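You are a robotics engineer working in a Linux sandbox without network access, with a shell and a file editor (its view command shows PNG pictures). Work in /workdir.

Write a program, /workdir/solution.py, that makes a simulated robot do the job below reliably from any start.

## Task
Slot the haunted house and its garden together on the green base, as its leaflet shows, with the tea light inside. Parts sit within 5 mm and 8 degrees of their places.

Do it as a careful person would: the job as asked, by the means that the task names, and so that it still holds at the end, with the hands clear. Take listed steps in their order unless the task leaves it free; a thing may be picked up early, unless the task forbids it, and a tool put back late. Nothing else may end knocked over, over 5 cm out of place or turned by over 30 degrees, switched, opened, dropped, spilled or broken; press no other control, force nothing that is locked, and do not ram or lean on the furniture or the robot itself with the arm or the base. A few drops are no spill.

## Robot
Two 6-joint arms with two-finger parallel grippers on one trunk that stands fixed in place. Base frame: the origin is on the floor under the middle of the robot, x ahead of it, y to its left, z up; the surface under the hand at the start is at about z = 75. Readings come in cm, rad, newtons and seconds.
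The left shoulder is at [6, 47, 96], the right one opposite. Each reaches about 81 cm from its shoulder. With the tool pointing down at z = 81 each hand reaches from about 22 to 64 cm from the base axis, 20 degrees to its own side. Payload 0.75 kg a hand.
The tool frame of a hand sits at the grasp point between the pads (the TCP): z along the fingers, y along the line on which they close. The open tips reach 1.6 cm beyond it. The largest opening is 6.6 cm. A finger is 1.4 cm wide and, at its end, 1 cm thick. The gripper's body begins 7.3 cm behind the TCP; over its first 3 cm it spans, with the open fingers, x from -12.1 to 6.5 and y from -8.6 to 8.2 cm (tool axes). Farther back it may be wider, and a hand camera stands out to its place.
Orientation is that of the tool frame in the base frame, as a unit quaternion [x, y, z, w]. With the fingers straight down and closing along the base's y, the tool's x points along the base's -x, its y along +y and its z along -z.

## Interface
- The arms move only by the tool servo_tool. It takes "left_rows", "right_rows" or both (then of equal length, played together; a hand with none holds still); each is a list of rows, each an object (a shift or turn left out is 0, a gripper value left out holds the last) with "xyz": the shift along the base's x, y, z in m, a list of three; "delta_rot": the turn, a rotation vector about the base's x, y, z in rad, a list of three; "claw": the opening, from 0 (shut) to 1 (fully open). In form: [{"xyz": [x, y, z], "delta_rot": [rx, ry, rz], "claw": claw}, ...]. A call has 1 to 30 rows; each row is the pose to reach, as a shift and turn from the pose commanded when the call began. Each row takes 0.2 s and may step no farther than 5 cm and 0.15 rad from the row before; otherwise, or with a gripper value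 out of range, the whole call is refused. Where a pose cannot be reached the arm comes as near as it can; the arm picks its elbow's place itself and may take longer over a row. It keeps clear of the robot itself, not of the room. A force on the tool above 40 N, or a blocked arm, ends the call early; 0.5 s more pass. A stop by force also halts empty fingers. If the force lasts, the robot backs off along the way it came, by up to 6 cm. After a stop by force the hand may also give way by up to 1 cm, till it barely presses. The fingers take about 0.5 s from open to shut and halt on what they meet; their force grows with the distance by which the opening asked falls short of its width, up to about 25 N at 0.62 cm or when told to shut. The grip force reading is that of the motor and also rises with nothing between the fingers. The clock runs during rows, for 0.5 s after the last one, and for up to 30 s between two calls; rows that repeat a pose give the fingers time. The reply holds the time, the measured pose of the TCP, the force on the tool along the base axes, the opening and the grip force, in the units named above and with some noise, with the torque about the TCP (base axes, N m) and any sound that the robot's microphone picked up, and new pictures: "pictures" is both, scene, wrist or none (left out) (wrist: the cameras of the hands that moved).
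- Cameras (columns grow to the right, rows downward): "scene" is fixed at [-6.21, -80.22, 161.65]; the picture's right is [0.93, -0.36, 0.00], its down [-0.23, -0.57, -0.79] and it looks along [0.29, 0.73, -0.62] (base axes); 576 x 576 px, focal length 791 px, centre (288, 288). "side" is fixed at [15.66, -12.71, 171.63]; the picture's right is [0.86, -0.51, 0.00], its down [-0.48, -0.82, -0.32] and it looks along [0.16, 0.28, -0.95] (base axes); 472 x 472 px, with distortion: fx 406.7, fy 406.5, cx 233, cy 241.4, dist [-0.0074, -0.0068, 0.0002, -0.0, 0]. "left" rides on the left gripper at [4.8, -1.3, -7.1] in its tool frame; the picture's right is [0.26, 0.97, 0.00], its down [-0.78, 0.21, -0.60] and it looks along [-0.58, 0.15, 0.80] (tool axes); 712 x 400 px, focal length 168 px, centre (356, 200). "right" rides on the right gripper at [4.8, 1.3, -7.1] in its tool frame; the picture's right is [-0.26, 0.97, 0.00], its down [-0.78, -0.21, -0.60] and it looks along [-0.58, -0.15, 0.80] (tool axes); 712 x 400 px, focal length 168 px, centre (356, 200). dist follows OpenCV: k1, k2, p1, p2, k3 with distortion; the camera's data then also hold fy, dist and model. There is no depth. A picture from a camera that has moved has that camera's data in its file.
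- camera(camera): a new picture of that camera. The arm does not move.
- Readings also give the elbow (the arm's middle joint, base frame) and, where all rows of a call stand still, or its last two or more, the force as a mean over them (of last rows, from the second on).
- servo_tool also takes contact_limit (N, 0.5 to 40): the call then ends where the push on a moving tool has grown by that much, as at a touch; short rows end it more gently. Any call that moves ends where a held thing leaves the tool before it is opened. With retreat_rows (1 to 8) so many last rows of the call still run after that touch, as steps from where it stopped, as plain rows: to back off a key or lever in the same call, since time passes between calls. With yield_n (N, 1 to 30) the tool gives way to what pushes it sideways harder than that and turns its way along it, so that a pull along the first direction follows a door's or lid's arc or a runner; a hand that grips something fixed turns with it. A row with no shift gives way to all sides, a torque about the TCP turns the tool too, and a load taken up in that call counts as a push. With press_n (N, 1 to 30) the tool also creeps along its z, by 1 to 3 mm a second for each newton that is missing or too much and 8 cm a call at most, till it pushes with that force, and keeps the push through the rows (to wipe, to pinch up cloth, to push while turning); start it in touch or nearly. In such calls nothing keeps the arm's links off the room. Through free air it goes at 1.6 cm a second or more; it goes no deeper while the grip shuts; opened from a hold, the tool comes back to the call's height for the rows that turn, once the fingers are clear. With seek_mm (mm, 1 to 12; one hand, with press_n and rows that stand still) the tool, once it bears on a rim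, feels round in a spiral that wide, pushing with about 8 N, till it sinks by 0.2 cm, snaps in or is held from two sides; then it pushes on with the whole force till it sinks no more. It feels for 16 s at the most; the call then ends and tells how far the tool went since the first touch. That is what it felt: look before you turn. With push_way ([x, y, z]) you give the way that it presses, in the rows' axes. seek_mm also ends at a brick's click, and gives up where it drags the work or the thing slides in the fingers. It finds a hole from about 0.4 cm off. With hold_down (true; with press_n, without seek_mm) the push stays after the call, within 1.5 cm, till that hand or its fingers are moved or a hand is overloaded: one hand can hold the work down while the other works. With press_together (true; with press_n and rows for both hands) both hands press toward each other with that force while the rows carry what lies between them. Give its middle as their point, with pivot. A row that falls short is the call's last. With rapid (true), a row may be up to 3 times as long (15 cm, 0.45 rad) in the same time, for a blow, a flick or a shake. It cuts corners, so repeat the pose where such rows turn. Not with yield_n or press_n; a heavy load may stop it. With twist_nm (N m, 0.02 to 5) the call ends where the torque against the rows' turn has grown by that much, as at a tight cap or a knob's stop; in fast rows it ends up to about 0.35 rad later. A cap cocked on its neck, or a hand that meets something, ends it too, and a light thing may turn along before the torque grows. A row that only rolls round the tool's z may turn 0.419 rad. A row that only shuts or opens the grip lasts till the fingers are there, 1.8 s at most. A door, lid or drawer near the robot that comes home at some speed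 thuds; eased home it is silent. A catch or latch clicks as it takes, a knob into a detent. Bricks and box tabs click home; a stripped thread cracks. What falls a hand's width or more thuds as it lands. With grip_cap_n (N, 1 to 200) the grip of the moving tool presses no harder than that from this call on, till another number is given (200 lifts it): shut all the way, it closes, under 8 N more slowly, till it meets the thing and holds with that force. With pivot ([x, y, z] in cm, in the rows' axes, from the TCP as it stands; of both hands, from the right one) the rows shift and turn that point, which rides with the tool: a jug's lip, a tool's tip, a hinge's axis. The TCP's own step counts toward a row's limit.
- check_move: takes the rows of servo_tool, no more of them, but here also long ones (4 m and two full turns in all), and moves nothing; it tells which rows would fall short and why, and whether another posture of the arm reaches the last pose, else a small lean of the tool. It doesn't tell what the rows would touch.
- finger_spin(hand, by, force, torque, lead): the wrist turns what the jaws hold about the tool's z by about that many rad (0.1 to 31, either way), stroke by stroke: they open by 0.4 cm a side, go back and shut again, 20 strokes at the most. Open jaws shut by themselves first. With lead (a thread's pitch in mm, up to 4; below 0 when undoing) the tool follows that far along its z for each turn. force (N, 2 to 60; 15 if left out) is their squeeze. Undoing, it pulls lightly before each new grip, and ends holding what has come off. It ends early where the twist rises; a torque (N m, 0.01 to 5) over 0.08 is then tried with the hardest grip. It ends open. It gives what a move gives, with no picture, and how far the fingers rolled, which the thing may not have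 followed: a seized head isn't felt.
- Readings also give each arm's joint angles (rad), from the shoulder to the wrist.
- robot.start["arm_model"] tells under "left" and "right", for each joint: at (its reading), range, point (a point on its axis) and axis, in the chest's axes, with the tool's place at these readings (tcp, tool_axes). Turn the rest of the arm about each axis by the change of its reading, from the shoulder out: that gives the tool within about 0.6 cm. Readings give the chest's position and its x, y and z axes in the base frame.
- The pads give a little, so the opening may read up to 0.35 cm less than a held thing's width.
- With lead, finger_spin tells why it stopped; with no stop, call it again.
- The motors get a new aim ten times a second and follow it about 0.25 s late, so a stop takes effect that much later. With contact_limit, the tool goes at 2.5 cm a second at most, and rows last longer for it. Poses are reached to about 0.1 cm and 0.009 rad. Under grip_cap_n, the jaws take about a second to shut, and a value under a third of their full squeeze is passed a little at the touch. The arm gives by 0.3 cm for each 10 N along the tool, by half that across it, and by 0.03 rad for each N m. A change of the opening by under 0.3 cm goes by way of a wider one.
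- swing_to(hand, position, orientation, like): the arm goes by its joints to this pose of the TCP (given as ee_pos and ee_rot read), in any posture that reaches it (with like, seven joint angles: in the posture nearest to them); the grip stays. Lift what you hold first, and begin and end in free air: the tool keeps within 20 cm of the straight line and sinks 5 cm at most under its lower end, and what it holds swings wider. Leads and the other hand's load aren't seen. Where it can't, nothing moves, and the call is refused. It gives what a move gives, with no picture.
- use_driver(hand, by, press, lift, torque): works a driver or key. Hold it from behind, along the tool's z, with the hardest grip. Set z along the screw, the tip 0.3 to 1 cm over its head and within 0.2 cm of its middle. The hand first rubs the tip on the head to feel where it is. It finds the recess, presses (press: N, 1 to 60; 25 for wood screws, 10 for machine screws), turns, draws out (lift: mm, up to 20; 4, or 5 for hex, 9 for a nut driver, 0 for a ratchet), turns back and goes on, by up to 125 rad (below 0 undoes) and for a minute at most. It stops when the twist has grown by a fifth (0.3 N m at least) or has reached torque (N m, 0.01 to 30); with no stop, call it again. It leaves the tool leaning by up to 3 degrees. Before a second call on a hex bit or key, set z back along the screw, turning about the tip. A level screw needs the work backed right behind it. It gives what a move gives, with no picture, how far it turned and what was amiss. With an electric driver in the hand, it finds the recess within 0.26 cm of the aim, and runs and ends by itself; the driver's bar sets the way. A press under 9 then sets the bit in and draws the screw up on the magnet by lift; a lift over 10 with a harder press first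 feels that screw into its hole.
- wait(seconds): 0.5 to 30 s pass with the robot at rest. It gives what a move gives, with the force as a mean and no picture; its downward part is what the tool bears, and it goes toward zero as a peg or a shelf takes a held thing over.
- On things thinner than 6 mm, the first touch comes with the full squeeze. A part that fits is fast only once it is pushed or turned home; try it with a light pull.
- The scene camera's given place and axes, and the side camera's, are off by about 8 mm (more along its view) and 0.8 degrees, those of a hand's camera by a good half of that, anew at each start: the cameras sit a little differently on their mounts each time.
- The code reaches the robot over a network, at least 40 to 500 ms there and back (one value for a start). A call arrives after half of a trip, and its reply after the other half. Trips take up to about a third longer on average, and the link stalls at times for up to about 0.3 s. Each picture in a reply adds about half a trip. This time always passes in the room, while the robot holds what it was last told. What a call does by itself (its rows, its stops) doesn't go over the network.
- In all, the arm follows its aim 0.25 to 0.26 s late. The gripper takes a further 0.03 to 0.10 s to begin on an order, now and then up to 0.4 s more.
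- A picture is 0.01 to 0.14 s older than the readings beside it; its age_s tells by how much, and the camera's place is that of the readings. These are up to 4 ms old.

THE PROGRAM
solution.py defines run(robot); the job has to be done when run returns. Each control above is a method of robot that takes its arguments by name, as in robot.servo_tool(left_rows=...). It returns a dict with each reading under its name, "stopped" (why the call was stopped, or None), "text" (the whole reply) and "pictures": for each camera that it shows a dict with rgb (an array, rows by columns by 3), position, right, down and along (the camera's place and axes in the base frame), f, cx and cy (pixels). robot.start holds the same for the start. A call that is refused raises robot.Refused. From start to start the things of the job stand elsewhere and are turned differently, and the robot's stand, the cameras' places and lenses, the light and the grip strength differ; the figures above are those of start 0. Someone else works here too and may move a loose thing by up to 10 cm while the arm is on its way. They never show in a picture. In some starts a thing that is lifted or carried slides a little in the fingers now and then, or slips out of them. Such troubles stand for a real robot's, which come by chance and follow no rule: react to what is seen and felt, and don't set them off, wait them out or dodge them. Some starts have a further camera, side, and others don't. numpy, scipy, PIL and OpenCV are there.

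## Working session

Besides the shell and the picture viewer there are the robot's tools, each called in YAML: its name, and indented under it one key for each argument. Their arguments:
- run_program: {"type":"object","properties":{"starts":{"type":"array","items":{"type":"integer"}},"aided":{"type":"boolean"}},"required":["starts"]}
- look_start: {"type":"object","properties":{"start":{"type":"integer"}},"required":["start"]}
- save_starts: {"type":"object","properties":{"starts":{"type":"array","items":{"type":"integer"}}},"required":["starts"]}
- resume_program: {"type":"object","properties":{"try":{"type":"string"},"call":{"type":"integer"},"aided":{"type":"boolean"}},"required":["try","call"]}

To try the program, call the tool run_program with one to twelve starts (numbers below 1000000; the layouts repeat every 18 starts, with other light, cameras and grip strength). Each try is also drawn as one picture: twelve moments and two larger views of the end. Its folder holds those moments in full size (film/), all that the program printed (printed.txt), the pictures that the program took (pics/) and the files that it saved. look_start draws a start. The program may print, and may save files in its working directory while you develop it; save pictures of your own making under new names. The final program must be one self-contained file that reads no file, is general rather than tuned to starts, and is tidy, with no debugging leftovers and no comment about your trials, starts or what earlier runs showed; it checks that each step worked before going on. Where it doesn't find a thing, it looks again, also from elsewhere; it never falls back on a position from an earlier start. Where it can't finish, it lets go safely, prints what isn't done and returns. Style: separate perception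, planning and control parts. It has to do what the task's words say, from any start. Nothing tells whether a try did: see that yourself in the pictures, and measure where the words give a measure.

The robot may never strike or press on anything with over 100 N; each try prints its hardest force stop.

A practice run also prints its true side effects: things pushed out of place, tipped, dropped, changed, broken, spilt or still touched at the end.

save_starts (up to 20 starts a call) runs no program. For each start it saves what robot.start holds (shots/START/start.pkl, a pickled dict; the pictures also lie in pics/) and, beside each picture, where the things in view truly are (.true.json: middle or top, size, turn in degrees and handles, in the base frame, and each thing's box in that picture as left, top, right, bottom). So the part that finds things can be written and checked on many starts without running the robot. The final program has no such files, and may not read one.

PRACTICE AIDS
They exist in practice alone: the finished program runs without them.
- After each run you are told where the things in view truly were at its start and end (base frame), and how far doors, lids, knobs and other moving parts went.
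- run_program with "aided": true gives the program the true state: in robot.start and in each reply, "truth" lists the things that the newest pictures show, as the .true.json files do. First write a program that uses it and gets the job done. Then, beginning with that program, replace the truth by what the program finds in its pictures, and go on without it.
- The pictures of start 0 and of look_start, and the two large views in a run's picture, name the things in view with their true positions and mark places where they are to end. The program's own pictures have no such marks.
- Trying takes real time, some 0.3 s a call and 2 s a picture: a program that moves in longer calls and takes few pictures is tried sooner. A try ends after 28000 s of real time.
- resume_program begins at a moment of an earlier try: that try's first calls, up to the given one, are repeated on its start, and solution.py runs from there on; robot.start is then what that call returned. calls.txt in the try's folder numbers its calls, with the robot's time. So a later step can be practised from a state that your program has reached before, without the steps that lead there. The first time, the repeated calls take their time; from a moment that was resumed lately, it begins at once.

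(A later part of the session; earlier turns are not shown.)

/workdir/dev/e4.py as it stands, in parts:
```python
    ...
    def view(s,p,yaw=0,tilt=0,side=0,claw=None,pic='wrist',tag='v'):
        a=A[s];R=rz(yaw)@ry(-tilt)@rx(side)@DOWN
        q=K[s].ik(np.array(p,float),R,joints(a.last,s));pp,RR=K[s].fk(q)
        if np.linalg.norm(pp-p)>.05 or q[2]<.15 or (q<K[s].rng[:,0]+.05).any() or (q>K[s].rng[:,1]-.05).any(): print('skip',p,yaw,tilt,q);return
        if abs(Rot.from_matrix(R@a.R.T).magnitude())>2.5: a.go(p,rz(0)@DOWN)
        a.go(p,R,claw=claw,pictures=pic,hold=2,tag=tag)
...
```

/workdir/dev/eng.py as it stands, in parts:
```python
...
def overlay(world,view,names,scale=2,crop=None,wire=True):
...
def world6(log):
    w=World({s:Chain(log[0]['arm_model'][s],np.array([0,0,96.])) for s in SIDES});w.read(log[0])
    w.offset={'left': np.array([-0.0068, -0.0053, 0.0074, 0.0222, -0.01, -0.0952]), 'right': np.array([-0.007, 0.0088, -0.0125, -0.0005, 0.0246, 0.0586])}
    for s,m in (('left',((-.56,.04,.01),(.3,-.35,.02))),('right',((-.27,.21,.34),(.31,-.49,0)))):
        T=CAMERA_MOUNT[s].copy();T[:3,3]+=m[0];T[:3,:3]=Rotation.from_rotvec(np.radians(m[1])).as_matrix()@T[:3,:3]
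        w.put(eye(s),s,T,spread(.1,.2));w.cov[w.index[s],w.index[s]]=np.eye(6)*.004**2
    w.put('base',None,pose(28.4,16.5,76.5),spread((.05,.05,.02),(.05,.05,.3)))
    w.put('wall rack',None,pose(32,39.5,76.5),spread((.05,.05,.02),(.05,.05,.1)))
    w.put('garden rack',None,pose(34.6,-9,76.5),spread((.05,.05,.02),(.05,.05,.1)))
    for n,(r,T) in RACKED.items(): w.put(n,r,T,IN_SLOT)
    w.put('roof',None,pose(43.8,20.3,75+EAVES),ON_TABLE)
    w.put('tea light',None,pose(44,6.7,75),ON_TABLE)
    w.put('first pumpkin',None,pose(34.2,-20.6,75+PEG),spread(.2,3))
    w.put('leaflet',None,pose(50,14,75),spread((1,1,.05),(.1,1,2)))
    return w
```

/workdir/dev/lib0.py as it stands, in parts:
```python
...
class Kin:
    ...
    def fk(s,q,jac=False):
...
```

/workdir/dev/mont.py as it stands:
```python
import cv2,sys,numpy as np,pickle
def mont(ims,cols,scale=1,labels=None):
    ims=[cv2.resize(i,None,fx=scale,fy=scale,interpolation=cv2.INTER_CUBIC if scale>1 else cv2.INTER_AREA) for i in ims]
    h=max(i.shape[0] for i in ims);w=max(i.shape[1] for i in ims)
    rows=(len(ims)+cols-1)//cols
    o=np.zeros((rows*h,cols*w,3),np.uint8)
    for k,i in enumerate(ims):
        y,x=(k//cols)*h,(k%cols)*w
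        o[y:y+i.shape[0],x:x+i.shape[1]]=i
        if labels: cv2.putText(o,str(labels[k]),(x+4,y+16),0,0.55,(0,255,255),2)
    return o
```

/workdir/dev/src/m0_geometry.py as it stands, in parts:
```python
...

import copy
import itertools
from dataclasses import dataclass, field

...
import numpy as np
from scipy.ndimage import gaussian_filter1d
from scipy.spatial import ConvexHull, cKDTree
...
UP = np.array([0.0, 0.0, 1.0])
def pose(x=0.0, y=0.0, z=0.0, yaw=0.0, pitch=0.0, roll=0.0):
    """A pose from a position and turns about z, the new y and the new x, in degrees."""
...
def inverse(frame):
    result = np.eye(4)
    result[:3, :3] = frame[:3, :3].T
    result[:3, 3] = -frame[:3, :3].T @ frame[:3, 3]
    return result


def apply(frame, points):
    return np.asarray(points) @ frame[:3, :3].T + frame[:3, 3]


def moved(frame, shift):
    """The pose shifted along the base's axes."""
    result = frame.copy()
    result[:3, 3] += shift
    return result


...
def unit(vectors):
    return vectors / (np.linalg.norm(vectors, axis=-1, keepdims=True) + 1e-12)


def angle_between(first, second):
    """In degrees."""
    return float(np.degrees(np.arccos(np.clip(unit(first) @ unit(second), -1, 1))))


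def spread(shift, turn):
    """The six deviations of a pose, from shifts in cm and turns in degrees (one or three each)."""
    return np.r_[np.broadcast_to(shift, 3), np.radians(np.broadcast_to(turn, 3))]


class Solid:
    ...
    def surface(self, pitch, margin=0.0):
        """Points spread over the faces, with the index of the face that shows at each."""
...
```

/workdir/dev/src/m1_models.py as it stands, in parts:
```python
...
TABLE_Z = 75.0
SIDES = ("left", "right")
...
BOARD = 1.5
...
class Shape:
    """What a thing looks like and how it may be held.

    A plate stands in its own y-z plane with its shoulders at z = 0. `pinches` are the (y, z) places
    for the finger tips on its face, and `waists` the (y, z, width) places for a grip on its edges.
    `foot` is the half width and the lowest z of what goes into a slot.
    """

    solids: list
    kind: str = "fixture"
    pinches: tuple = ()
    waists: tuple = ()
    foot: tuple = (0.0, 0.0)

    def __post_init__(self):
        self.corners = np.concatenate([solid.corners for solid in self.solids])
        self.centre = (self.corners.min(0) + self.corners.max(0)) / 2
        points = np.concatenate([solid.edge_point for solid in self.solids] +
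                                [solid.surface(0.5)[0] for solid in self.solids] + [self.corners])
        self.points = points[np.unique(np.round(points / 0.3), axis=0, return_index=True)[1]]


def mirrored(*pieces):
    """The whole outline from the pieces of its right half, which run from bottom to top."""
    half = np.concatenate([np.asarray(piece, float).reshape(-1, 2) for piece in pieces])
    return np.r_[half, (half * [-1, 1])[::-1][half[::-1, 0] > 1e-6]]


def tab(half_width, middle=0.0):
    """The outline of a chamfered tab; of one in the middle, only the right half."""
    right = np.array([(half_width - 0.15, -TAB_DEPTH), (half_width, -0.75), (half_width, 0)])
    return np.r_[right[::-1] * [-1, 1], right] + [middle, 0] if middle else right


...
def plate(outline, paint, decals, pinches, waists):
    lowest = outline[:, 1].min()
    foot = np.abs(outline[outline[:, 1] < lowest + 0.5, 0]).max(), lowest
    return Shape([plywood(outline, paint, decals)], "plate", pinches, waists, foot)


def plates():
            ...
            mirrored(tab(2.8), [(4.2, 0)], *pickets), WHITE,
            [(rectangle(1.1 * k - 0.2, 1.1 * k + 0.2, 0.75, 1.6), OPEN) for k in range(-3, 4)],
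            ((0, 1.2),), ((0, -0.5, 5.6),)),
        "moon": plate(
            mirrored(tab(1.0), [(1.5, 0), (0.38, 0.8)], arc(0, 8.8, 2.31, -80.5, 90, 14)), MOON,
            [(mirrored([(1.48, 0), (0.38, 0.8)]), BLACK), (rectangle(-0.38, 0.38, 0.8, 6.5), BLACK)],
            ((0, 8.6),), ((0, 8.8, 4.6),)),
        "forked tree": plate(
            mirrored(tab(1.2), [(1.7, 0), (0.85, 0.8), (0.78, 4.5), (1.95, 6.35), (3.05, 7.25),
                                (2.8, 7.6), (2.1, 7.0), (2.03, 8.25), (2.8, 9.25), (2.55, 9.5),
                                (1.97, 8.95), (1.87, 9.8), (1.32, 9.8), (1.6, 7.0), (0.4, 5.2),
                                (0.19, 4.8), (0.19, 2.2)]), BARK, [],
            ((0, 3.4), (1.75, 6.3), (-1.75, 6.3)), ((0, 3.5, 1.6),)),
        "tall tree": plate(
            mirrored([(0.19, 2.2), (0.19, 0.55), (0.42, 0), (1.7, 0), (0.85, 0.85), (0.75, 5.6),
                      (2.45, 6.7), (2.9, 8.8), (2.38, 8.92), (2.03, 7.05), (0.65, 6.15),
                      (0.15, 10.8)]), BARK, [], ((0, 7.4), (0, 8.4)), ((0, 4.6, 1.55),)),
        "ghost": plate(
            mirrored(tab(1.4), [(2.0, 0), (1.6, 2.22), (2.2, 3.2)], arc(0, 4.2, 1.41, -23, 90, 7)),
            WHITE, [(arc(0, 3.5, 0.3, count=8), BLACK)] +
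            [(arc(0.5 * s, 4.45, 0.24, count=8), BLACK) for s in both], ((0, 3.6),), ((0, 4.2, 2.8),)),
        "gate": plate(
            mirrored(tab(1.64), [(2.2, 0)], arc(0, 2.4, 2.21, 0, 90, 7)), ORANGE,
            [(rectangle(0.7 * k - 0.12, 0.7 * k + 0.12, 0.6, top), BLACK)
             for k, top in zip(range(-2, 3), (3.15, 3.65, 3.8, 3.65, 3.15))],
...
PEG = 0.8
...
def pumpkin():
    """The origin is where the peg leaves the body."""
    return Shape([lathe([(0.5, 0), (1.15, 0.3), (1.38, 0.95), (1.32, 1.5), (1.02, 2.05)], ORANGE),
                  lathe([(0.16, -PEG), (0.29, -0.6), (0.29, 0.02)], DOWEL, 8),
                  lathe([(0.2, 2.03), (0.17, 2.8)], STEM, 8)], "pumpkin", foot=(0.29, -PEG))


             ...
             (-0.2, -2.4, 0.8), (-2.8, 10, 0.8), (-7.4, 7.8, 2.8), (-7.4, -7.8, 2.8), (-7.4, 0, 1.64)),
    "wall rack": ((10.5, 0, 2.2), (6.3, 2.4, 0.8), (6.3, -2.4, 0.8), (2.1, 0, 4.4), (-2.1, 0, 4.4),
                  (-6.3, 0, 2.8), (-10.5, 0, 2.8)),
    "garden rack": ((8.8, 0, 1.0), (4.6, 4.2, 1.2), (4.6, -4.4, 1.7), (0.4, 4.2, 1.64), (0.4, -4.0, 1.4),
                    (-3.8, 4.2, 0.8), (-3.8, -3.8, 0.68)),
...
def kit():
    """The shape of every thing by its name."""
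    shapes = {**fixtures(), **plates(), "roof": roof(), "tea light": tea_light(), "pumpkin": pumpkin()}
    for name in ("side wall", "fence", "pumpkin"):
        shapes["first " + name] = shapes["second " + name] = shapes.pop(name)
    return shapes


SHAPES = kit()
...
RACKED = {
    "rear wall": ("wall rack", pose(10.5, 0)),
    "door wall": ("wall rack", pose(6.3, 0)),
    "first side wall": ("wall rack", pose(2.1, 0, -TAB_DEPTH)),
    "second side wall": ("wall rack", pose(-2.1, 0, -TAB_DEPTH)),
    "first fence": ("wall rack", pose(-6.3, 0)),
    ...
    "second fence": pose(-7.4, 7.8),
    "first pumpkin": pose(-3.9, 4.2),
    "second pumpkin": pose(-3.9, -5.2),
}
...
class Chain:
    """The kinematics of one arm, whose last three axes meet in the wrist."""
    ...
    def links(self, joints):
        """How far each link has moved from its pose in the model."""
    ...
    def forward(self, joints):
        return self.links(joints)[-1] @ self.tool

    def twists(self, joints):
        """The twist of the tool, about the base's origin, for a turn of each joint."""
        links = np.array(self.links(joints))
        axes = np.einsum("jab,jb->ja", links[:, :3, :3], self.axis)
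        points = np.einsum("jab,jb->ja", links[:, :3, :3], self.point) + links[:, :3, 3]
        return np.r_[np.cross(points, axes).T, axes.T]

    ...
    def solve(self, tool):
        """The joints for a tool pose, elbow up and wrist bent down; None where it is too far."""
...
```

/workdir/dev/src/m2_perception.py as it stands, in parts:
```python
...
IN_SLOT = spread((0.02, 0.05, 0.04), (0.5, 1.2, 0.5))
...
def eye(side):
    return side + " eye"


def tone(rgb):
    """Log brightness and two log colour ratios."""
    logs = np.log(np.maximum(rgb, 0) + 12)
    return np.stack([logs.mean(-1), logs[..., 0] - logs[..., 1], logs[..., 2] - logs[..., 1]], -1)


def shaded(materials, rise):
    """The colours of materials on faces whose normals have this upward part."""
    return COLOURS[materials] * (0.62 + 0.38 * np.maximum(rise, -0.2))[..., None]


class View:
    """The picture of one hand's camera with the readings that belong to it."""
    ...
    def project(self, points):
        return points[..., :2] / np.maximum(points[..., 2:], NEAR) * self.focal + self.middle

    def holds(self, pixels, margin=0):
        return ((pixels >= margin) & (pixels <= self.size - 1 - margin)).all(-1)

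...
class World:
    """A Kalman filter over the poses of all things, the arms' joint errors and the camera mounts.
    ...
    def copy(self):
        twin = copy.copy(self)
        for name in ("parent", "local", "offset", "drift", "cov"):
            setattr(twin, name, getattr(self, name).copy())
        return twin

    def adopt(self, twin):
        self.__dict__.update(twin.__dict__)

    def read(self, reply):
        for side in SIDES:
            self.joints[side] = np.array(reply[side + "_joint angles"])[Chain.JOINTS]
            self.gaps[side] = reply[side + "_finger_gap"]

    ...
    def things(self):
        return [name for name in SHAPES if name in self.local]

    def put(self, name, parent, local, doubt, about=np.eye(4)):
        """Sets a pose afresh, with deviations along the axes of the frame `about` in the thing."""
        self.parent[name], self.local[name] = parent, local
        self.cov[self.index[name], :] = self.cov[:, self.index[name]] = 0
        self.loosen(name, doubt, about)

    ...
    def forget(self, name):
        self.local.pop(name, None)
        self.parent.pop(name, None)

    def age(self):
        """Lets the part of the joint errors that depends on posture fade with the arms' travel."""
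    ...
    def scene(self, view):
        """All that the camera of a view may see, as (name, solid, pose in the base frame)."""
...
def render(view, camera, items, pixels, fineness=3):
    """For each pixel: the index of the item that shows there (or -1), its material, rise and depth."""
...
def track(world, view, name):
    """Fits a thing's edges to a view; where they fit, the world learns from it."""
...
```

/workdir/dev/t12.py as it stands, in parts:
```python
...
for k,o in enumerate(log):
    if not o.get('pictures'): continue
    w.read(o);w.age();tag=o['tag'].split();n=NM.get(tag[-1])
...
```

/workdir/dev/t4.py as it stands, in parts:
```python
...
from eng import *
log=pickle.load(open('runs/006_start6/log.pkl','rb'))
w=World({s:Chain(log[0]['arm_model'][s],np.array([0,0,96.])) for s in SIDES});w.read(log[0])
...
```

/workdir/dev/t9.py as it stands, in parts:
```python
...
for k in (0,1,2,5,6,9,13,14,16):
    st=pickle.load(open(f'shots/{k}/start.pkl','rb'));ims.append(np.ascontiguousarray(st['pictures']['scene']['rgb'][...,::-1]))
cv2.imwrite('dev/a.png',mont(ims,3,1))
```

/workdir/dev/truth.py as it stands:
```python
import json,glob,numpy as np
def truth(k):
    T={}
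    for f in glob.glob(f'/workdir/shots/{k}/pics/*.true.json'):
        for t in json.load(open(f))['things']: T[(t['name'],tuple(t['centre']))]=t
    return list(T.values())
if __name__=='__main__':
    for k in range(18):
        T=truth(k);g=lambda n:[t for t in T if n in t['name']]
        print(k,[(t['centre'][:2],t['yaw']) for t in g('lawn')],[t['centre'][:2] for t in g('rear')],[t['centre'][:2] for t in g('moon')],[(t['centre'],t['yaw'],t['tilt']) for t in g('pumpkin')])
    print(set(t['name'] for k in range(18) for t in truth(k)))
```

View /workdir/dev/a.png

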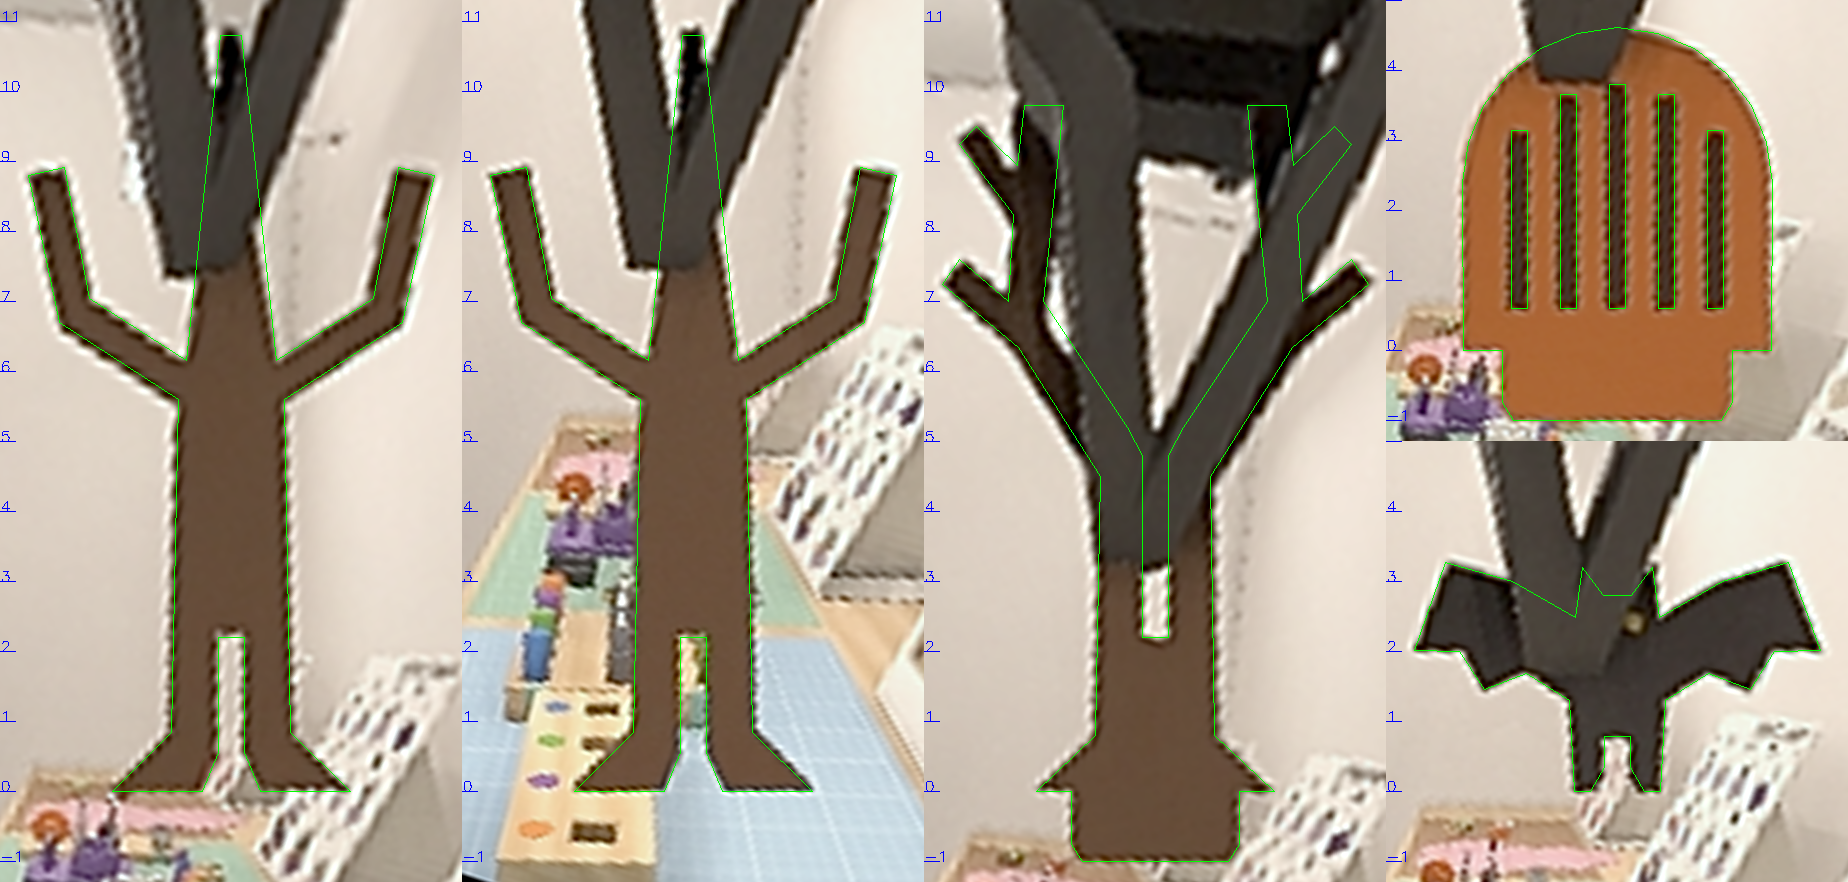

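```bash
cd /workdir && python3 - <<'EOF'
p='dev/src/m1_models.py';s=open(p).read()
s=s.replace("(0.78, 4.5), (1.95, 6.35), (3.05, 7.25)","(0.8, 4.42), (2.0, 6.3), (3.05, 7.25)").replace("(1.6, 7.0), (0.4, 5.2)","(1.6, 6.85), (0.45, 5.15)")
s=s.replace("(0.85, 0.85), (0.75, 5.6)","(0.84, 0.85), (0.7, 5.58)").replace("(0.65, 6.15),\n                      (0.15, 10.8)","(0.52, 6.08),\n                      (0.1, 10.8)")
s=s.replace('''        self.points = points[np.unique(np.round(points / 0.3), axis=0, return_index=True)[1]]
''','''        self.points = points[np.unique(np.round(points / 0.3), axis=0, return_index=True)[1]]
        self.radius = np.linalg.norm(self.corners - self.centre, axis=1).max()

    @functools.cached_property
    def skin(self):
        """Samples of the surface, as rows of point, normal, material and area."""
        pitch, rows = self.radius / (5 if self.kind in ("light", "pumpkin") else 11), []
        for solid in self.solids:
            points, faces = solid.surface(pitch, 0.02)
            rows.append(np.c_[points, solid.normal[faces], solid.material[faces],
                              np.full(len(faces), pitch ** 2)])
        rows = np.concatenate(rows)
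        return rows[rows[:, 6] != OPEN]
''')
s=s.replace('''    `foot` is the half width and the lowest z of what goes into a slot.
''','''    `foot` is the half width and the lowest z of what goes into a slot. `rests` are the ways in which
    it may lie on a level surface, as the turn about its y in degrees.
''').replace('''    foot: tuple = (0.0, 0.0)
''','''    foot: tuple = (0.0, 0.0)
    rests: tuple = (0,)
''')
s=s.replace('''"plate", pinches, waists, foot)''','''"plate", pinches, waists, foot, (90, 0))''')
s=s.replace('''"pumpkin", foot=(0.29, -PEG))''','''"pumpkin", foot=(0.29, -PEG),
                 rests=(0, 48, 110))''')
s=s.replace('''def mirrored(*pieces):''','''def resting(shape, tip, yaw=0.0):
    """The pose of a shape, tipped over by so many degrees, with its centre over the origin."""
    turn = pose(yaw=yaw, pitch=tip)
    x, y, _ = apply(turn, shape.centre)
    return moved(turn, [-x, -y, -apply(turn, shape.corners)[:, 2].min()])


def mirrored(*pieces):''')
open(p,'w').write(s)
p='dev/src/m0_geometry.py';s=open(p).read()
s=s.replace("import copy\n","import copy\nimport functools\n").replace("import gaussian_filter1d","import gaussian_filter, gaussian_filter1d")
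open(p,'w').write(s)
EOF
cat >> dev/src/m2_perception.py <<'EOF'


BOARDS = ("base", "wall rack", "garden rack")
BENCH = np.array([(17.0, -40.0), (72.0, 52.0)])
COLOUR_SPREAD = np.array([0.34, 0.11, 0.12])


def ground(world, spots):
    """The height of the table, or of the board on it, at these places."""
    spots = np.c_[np.atleast_2d(spots)[:, :2], np.zeros(len(np.atleast_2d(spots)))]
    height = np.full(len(spots), TABLE_Z)
    for name in BOARDS:
        if name in world.local:
            local = apply(inverse(world.frame(name)), spots)[:, :2]
            height[(np.abs(local) < SHAPES[name].corners.max(0)[:2]).all(1)] = TABLE_Z + BOARD
    return height


class Evidence:
    """How much better than by chance, or by the known things, a material explains each pixel."""

    def __init__(self, world, view):
        self.view, self.maps = view, {}
        self.camera = world.frame(eye(view.side), view)
        self.tones = tone(cv2.GaussianBlur(view.rgb, (0, 0), 0.7))
        cells = np.clip((self.tones - [2.4, -1.6, -1.6]) / COLOUR_SPREAD, 0, 31.9).astype(int)
        counts = np.bincount((cells @ [1024, 32, 1]).ravel(), minlength=32 ** 3).reshape(32, 32, 32)
        density = gaussian_filter(counts / counts.sum(), 0.8)[tuple(np.moveaxis(cells, -1, 0))]
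        pixels = np.stack(np.meshgrid(*(np.arange(0, size, 2) + 0.5 for size in view.size)), -1)
        _, material, rise, depth = (
            found.reshape(pixels.shape[:2]).repeat(2, 0).repeat(2, 1)
            for found in render(view, self.camera, world.scene(view), pixels.reshape(-1, 2), 1))
        self.depth = cv2.erode(depth.astype(np.float32), np.ones((3, 3)))
        expected, explained = tone(shaded(material, rise)), 0
        for shift in ((0, 0), (3, 0), (-3, 0), (0, 3), (0, -3)):
            known = np.roll(material != OPEN, shift, (0, 1))
            explained = np.maximum(explained, known * self._density(np.roll(expected, shift, (0, 1))))
        self.chance = density + explained + 2e-4 + 0.01 * (material == PAPER)

    def _density(self, expected):
        return np.exp(-0.5 * (((self.tones - expected) / COLOUR_SPREAD) ** 2).sum(-1)) / 15.7

    def map(self, material, rise):
        if (material, rise) not in self.maps:
            density = self._density(tone(shaded(material, np.array(rise))))
            self.maps[material, rise] = np.log(0.2 + np.minimum(0.8 * density / self.chance, 12))
        return self.maps[material, rise]

    def weigh(self, skin, rest, shifts):
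        """The evidence for a surface in this pose at each of these shifts, and its visible area."""
        points, normals = apply(rest, skin[:, :3]), skin[:, 3:6] @ rest[:3, :3].T
        total, area = np.zeros(len(shifts)), np.zeros(len(shifts))
        looks = np.c_[skin[:, 6], np.round(np.maximum(normals[:, 2], 0) * 2) / 2]
        for material, rise in np.unique(looks[normals[:, 2] > -0.8], axis=0):
            chosen = (looks == (material, rise)).all(1) & (normals[:, 2] > -0.8)
            rays = (points[chosen] + (shifts - self.camera[:3, 3])[:, None]).astype(np.float32)
            seen = rays @ self.camera[:3, :3].astype(np.float32)
            pixels = self.view.project(seen)
            column, row = np.moveaxis(np.clip(pixels + 0.5, 0, self.view.size - 1).astype(int), -1, 0)
            weight = np.maximum(-(unit(rays) * normals[chosen]).sum(2), 0) * skin[chosen, 7]
            weight *= self.view.holds(pixels) & (seen[..., 2] > 2) & (seen[..., 2] < self.depth[row, column] + 0.8)
            total += (weight * self.map(int(material), rise)[row, column]).sum(1)
            area += weight.sum(1)
        return total, area


def contents(name):
    """The plates that come in a rack, with their places in it."""
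    return {plate: place for plate, (rack, place) in RACKED.items() if rack == name}


def full_skin(name):
    """The surface of a thing together with that of its contents."""
    skins = [SHAPES[name].skin]
    for plate, place in contents(name).items():
        skin = SHAPES[plate].skin[::4]
        skins.append(np.c_[apply(place, skin[:, :3]), skin[:, 3:6] @ place[:3, :3].T, skin[:, 6], 12 * skin[:, 7]])
    return np.concatenate(skins)


def likely_poses(world, evidence, name, bounds, most=5):
    """The poses on the bench, within these bounds, in which a thing best explains the colours."""
    shape, skin, found = SHAPES[name], full_skin(name), []
    pitch = np.clip(shape.radius / 12, 0.3, 1.0)
    spots = np.stack(np.meshgrid(*(np.arange(low, high, pitch) for low, high in bounds.T)), -1).reshape(-1, 2)
    spots = np.c_[spots, np.full(len(spots), TABLE_Z) if name in BOARDS else ground(world, spots)]
    for tip in shape.rests:
        is_round = shape.kind in ("light", "pumpkin")
        turns = [0] if is_round and tip == 0 else np.arange(0, 360, 30 if is_round else 8)
        for yaw in turns:
            rest = resting(shape, tip, yaw)
            rough = evidence.weigh(skin[::len(skin) // 36 + 1], rest, spots[::3])[0]
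            near = np.linalg.norm(spots[:, None] - spots[::3][np.argsort(-rough)[:14]], axis=2).min(1) < 1.6 * pitch
            total, area = evidence.weigh(skin, rest, spots[near])
            found += [(total[k], area[k], moved(rest, spots[near][k])) for k in np.argsort(-total)[:8]]
    kept = []
    for total, area, frame in sorted(found, key=lambda entry: -entry[0]):
        corners = apply(frame, shape.corners)
        if len(kept) < most and total > 0.25 * area > 0 and all(
                np.linalg.norm(corners - apply(other, shape.corners), axis=1).max() > 0.45 * shape.radius
                for other in kept):
            kept.append(frame)
    return kept


def lay(world, name, frame, shift=0.3, turn=5.0):
    """Enters a thing as lying at about this pose."""
    shape = SHAPES[name]
    centre = pose(*apply(frame, shape.centre))
    wobble = {"pumpkin": 7.0, "plate": 4.0}.get(shape.kind, 0.08)
    doubt = spread((shift, shift, 0.02 + 0.03 * wobble), (wobble, wobble, turn))
    world.put(name, None, frame, doubt, inverse(frame) @ centre)
    for plate, place in contents(name).items():
        if plate not in world.local:
            world.put(plate, name, place, IN_SLOT)


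def find(world, view, name, around=None, radius=13.0):
    """Searches a view for a thing, all over the bench or around a place, and enters it if it is there."""
    blank = world.copy()
    for thing in [name, *(plate for plate in contents(name) if world.parent.get(plate) == name)]:
        blank.forget(thing)
    bounds = BENCH if around is None else np.clip(around[:2] + [[-radius], [radius]], *BENCH)
    evidence, best = Evidence(blank, view), (0.0, None)
    for frame in likely_poses(blank, evidence, name, bounds):
        trial = blank.copy()
        lay(trial, name, frame, np.clip(SHAPES[name].radius / 16, 0.3, 1.0), 15 if name.endswith("pumpkin") else 4)
        sighting = track(trial, view, name)
        if sighting and sighting.amount > 3 * SHAPES[name].radius:
            evidence.camera = trial.frame(eye(view.side), view)
            total, area = evidence.weigh(full_skin(name), trial.frame(name), np.zeros((1, 3)))
            if total[0] > 0.4 * area[0]:
                best = max(best, (total[0] * sighting.share, trial), key=lambda entry: entry[0])
    if best[1] is not None:
        world.adopt(best[1])
    return best[1] is not None
EOF
cat > dev/t14.py <<'EOF'
import sys;sys.path.insert(0,'dev')
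from eng import *
from truth import truth
model=pickle.load(open('runs/006_start6/log.pkl','rb'))[0]['arm_model']
def yaw(T): return np.degrees(np.arctan2(T[1,0],T[0,0]))
ims=[]
for k in map(int,sys.argv[1:]):
    st=pickle.load(open(f'shots/{k}/start.pkl','rb'));T=truth(k);g=lambda n:[t for t in T if n in t['name']]
    w=World({s:Chain(model[s],np.array([0,0,96.])) for s in SIDES});w.read(st);w.age()
    V=[View(w,s,st['pictures'][s]) for s in SIDES]
    print('start',k,g('lawn')[0]['centre'],g('lawn')[0]['yaw']+90,np.array(g('rear')[0]['centre'])-[10.5,0,0],np.array(g('moon')[0]['centre'])-[8.8,0,0],[(t['centre'],t['tilt']) for t in g('pump')])
    for v in V: track(w,v,v.side)
    for n in ['base','wall rack','garden rack','roof','tea light','first pumpkin','second pumpkin']:
        for v in V:
            t=time.time()
            if n in w.local: r=track(w,v,n);r=f'{r.amount:.0f}/{r.share:.2f}'
            else: r=find(w,v,n)
            if n in w.local: F=w.frame(n);print('  ',n,v.side,r,apply(F,SHAPES[n].centre),'yaw %.1f tilt %.0f'%(yaw(F),angle_between(F[:3,2],UP)),'%.1fs'%(time.time()-t))
            else: print('  ',n,v.side,r,'%.1fs'%(time.time()-t))
        if n=='garden rack' and n in w.local: w.put('leaflet',None,w.frame(n)@pose(15.8,23.8,-1.5),spread((1,1,.05),(.1,1,2)))
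    ims+=[overlay(w,v,w.things(),1) for v in V]
cv2.imwrite('dev/a.png',mont(ims,4,.68))
EOF
python3 dev/t14.py 0 1 2
```

```text
start 0 [32.9, 8.3, 75.7] -2.0 [37.  34.5 81.2] [ 39.6 -14.   81.5] [([51.8, 4.3, 76.8], 0), ([26.4, -21.0, 76.8], 0)]
   base left True [33.5   7.83 75.75] yaw 0.2 tilt 0 1.4s
   base right 419/0.67 [33.8   7.86 75.75] yaw 0.3 tilt 0 0.1s
   wall rack left True [36.7  34.65 75.75] yaw 2.3 tilt 0 1.7s
   wall rack right 208/0.86 [37.05 34.77 75.74] yaw 1.4 tilt 0 0.0s
   garden rack left True [ 40.38 -13.78  75.75] yaw 0.5 tilt 0 1.5s
   garden rack right 237/0.71 [ 40.48 -13.67  75.75] yaw 1.3 tilt 0 0.0s
   roof left False 1.6s
   roof right True [51.16 16.83 78.54] yaw -90.5 tilt 0 1.7s
   tea light left True [46.75  1.54 77.  ] yaw -0.4 tilt 0 0.3s
   tea light right 26/0.85 [46.62  1.69 77.01] yaw -0.4 tilt 0 0.0s
   first pumpkin left False 3.5s
   first pumpkin right True [ 27.5  -21.19  76.81] yaw 91.0 tilt 53 3.5s
   second pumpkin left False 3.1s
   second pumpkin right True [52.66  5.01 76.44] yaw -178.7 tilt 50 3.1s
start 1 [42.5, 10.5, 75.7] -7.0 [47.  34.5 81.2] [ 49.6 -14.   81.5] [([31.2, -24.6, 76.3], 48), ([54.1, -24.5, 76.8], 0)]
   base left True [43.95 11.08 75.75] yaw 0.2 tilt 0 1.4s
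   base right 321/0.47 [42.84 10.75 75.75] yaw -4.4 tilt 0 0.1s
   wall rack left True [46.02 35.01 75.75] yaw 3.4 tilt 0 1.4s
   wall rack right 195/0.84 [45.99 34.88 75.75] yaw 3.1 tilt 0 0.0s
   garden rack left True [ 51.15 -13.46  75.75] yaw 3.1 tilt 0 1.5s
   garden rack right 146/0.84 [ 51.3  -13.38  75.76] yaw 3.2 tilt 0 0.0s
   roof left False 1.5s
   roof right True [21.28 -8.27 78.54] yaw 48.5 tilt 0 1.5s
   tea light left False 0.3s
   tea light right False 0.3s
   first pumpkin left True [ 57.21 -24.41  76.43] yaw -28.1 tilt 107 3.3s
   first pumpkin right 19/0.56 [ 57.   -24.02  76.78] yaw -27.7 tilt 110 0.0s
   second pumpkin left False 3.8s
   second pumpkin right True [ 33.78 -25.18  76.42] yaw 61.4 tilt 48 4.3s
start 2 [37.9, 10.9, 75.7] 6.0 [42.  34.5 81.2] [ 44.6 -14.   81.5] [([56.2, -25.8, 76.8], 0), ([29.0, -15.8, 76.8], 0)]
   base left True [35.97 11.61 75.75] yaw -0.7 tilt 0 1.3s
   base right 417/0.64 [37.97 10.73 75.75] yaw 4.6 tilt 0 0.2s
   wall rack left True [42.57 34.25 75.75] yaw -1.4 tilt 0 1.9s
   wall rack right 208/0.86 [42.61 34.34 75.75] yaw -0.6 tilt 0 0.0s
   garden rack left False 2.0s
   garden rack right True [ 44.8  -14.36  75.75] yaw -0.4 tilt 0 2.0s
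   roof left True [57.23 17.69 78.54] yaw 98.6 tilt 0 1.7s
   roof right 8/0.36 [57.23 17.69 78.54] yaw 98.6 tilt 0 0.0s
   tea light left True [52.53  1.85 77.  ] yaw 0.2 tilt 0 0.3s
   tea light right 19/0.85 [52.52  1.87 77.  ] yaw 0.4 tilt 0 0.0s
   first pumpkin left False 3.2s
   first pumpkin right True [ 29.26 -16.16  76.44] yaw 93.5 tilt 49 3.1s
   second pumpkin left True [54.81 11.84 76.11] yaw 124.2 tilt 49 3.1s
   second pumpkin right 14/0.00 [54.81 11.84 76.11] yaw 124.2 tilt 49 0.0s
```

```bash
cd /workdir && ls runs; cat > dev/t15.py <<'EOF'
import sys;sys.path.insert(0,'dev')
from eng import *
model=pickle.load(open('runs/006_start6/log.pkl','rb'))[0]['arm_model']
C={s:Chain(model[s],np.array([0,0,96.])) for s in SIDES}
print(C['left'].limits.T, np.linalg.norm(C['left'].elbow-C['left'].shoulder),np.linalg.norm(C['left'].elbow-C['left'].wrist))
def levers(c,q):
    L=c.links(q);tw=c.twists(q);T=c.forward(q)
    P=[apply(L[1],c.elbow),apply(L[3],c.wrist),apply(T,[-1.5,0,-10])]
    lv=lambda j,p:(tw[:3,j]+np.cross(tw[3:,j],p))[2]
    return np.array([[lv(j,P[0])*(j<2),lv(j,P[1])*(j<3),lv(j,P[2])] for j in range(6)])
for r in sorted(glob.glob('runs/00*/log.pkl')):
    log=pickle.load(open(r,'rb'))
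    for s in SIDES:
        rows=[];prev=None;dirn=np.zeros(6);fk=[]
        for o in log:
            if s+'_joint angles' not in o: continue
            q=np.array(o[s+'_joint angles'])[Chain.JOINTS];fk.append(C[s].forward(q)[:3,3]-o[s+'_ee_pos'])
            if 'cmd' in o and o['cmd'][0]==s:
                if o['stopped'] or 'short' in o['text'] or 'would' in o['text']: break
                T=np.eye(4);T[:3,3]=o['cmd'][1];T[:3,:3]=o['cmd'][2];qc=C[s].solve(T)
                if qc is not None and prev is not None:
                    d=q-prev;rows.append((qc-q,d,levers(C[s],q)))
            prev=q
        if len(rows)<12: continue
        print(r,s,len(rows),'fk-read',np.mean(fk,0),np.std(fk,0))
        for j in range(6):
            R=[x for x in rows if abs(x[1][j])>.02]
            if len(R)<6: continue
            A=np.array([[np.sign(x[1][j]),1,x[2][j,2]/50] for x in R]);y=np.array([x[0][j] for x in R])*1000
            ok=np.ones(len(y),bool)
            for _ in range(3):
                c=np.linalg.solve(A[ok].T@A[ok]+np.diag([0,.01,.01]),A[ok].T@y[ok]);e=y-A@c;ok=abs(e)<max(3,2.5*np.median(abs(e)))
            print('   j',j,len(R),'band %.1f const %.1f lever %.1f'%tuple(c),'mad %.1f'%np.median(abs(e)),'mean lever %.2f'%A[:,2].mean())
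EOF
python3 dev/t15.py
```

```text
002_start17
003_start6
004_start13
005_start13
006_start6
007_start6
008_start6
[[-3.05 -1.82  0.03 -3.05 -1.83 -3.05]
 [ 3.05  1.22  3.11  3.05  2.2   3.05]] 30.585383764144602 30.001068314311745
runs/004_start13/log.pkl left 51 fk-read [-0.01 -0.01 -0.02] [0.07 0.06 0.06]
   j 2 6 band 7.6 const 22.3 lever 5.3 mad 13.6 mean lever -0.57
   j 4 7 band -1.5 const -37.7 lever 6.2 mad 12.2 mean lever -0.02
runs/005_start13/log.pkl left 123 fk-read [-0.    0.01 -0.01] [0.07 0.08 0.06]
   j 2 53 band 8.1 const -9.1 lever -26.7 mad 3.1 mean lever -0.59
   j 3 16 band 4.7 const -1.8 lever -0.3 mad 0.5 mean lever 0.02
   j 4 58 band 3.2 const -17.5 lever 27.8 mad 3.2 mean lever -0.01
runs/006_start6/log.pkl left 25 fk-read [-0.02  0.03 -0.01] [0.06 0.06 0.05]
   j 0 23 band 5.6 const 0.7 lever 0.0 mad 2.3 mean lever 0.00
   j 1 22 band 10.4 const 12.4 lever 32.2 mad 4.2 mean lever -0.70
   j 2 23 band 11.1 const 7.1 lever 8.6 mad 1.8 mean lever -0.54
   j 3 17 band 2.3 const -1.6 lever 102.7 mad 2.1 mean lever 0.00
   j 4 24 band 4.8 const -15.5 lever 14.1 mad 3.3 mean lever -0.02
   j 5 24 band 11.3 const 2.9 lever 2.7 mad 5.9 mean lever 0.00
runs/007_start6/log.pkl left 40 fk-read [-0.01 -0.01 -0.01] [0.07 0.05 0.06]
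   j 0 11 band 5.3 const -5.0 lever 0.0 mad 4.5 mean lever 0.00
   j 1 26 band 7.0 const 14.6 lever 37.4 mad 3.5 mean lever -0.68
   j 2 27 band 3.3 const 47.4 lever 73.0 mad 5.9 mean lever -0.55
   j 3 7 band 0.6 const 2.9 lever 29.4 mad 3.6 mean lever 0.00
   j 4 26 band 3.8 const -18.9 lever -9.4 mad 4.3 mean lever -0.01
   j 5 13 band 12.5 const 0.2 lever -0.4 mad 4.0 mean lever 0.00
runs/007_start6/log.pkl right 112 fk-read [ 0.01 -0.01 -0.01] [0.07 0.07 0.07]
   j 0 39 band 5.7 const 0.4 lever 0.0 mad 2.7 mean lever 0.00
   j 1 73 band 17.6 const 48.7 lever 71.1 mad 6.2 mean lever -0.88
   j 2 74 band 8.7 const -61.6 lever -156.1 mad 9.2 mean lever -0.60
   j 3 11 band 9.4 const 20.2 lever 273.1 mad 11.9 mean lever 0.10
   j 4 77 band 0.2 const -29.1 lever 310.1 mad 6.3 mean lever -0.01
   j 5 43 band 9.0 const 0.6 lever -18.3 mad 8.0 mean lever 0.00
runs/008_start6/log.pkl left 38 fk-read [-0.01  0.02 -0.03] [0.06 0.08 0.07]
   j 0 6 band 5.2 const -1.8 lever 0.0 mad 0.9 mean lever 0.00
   j 1 11 band 15.6 const -9.5 lever 18.2 mad 3.9 mean lever -0.90
   j 2 13 band 12.9 const -45.1 lever -122.8 mad 16.1 mean lever -0.60
   j 4 12 band -6.9 const -36.0 lever 21.0 mad 7.1 mean lever -0.02
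   j 5 25 band 7.5 const 2.8 lever -0.4 mad 2.9 mean lever -0.00
runs/008_start6/log.pkl right 62 fk-read [-0.   -0.   -0.03] [0.07 0.07 0.07]
   j 0 19 band 4.3 const 0.1 lever 0.0 mad 3.8 mean lever 0.00
   j 1 23 band 14.3 const 24.8 lever 33.8 mad 14.0 mean lever -0.78
   j 2 25 band 4.5 const -46.6 lever -145.6 mad 6.1 mean lever -0.62
   j 3 14 band 2.7 const 7.5 lever 408.3 mad 15.0 mean lever 0.10
   j 4 26 band -2.7 const -38.9 lever 374.8 mad 6.3 mean lever -0.00
   j 5 29 band 3.8 const -40.7 lever -147.7 mad 45.2 mean lever -0.00
```

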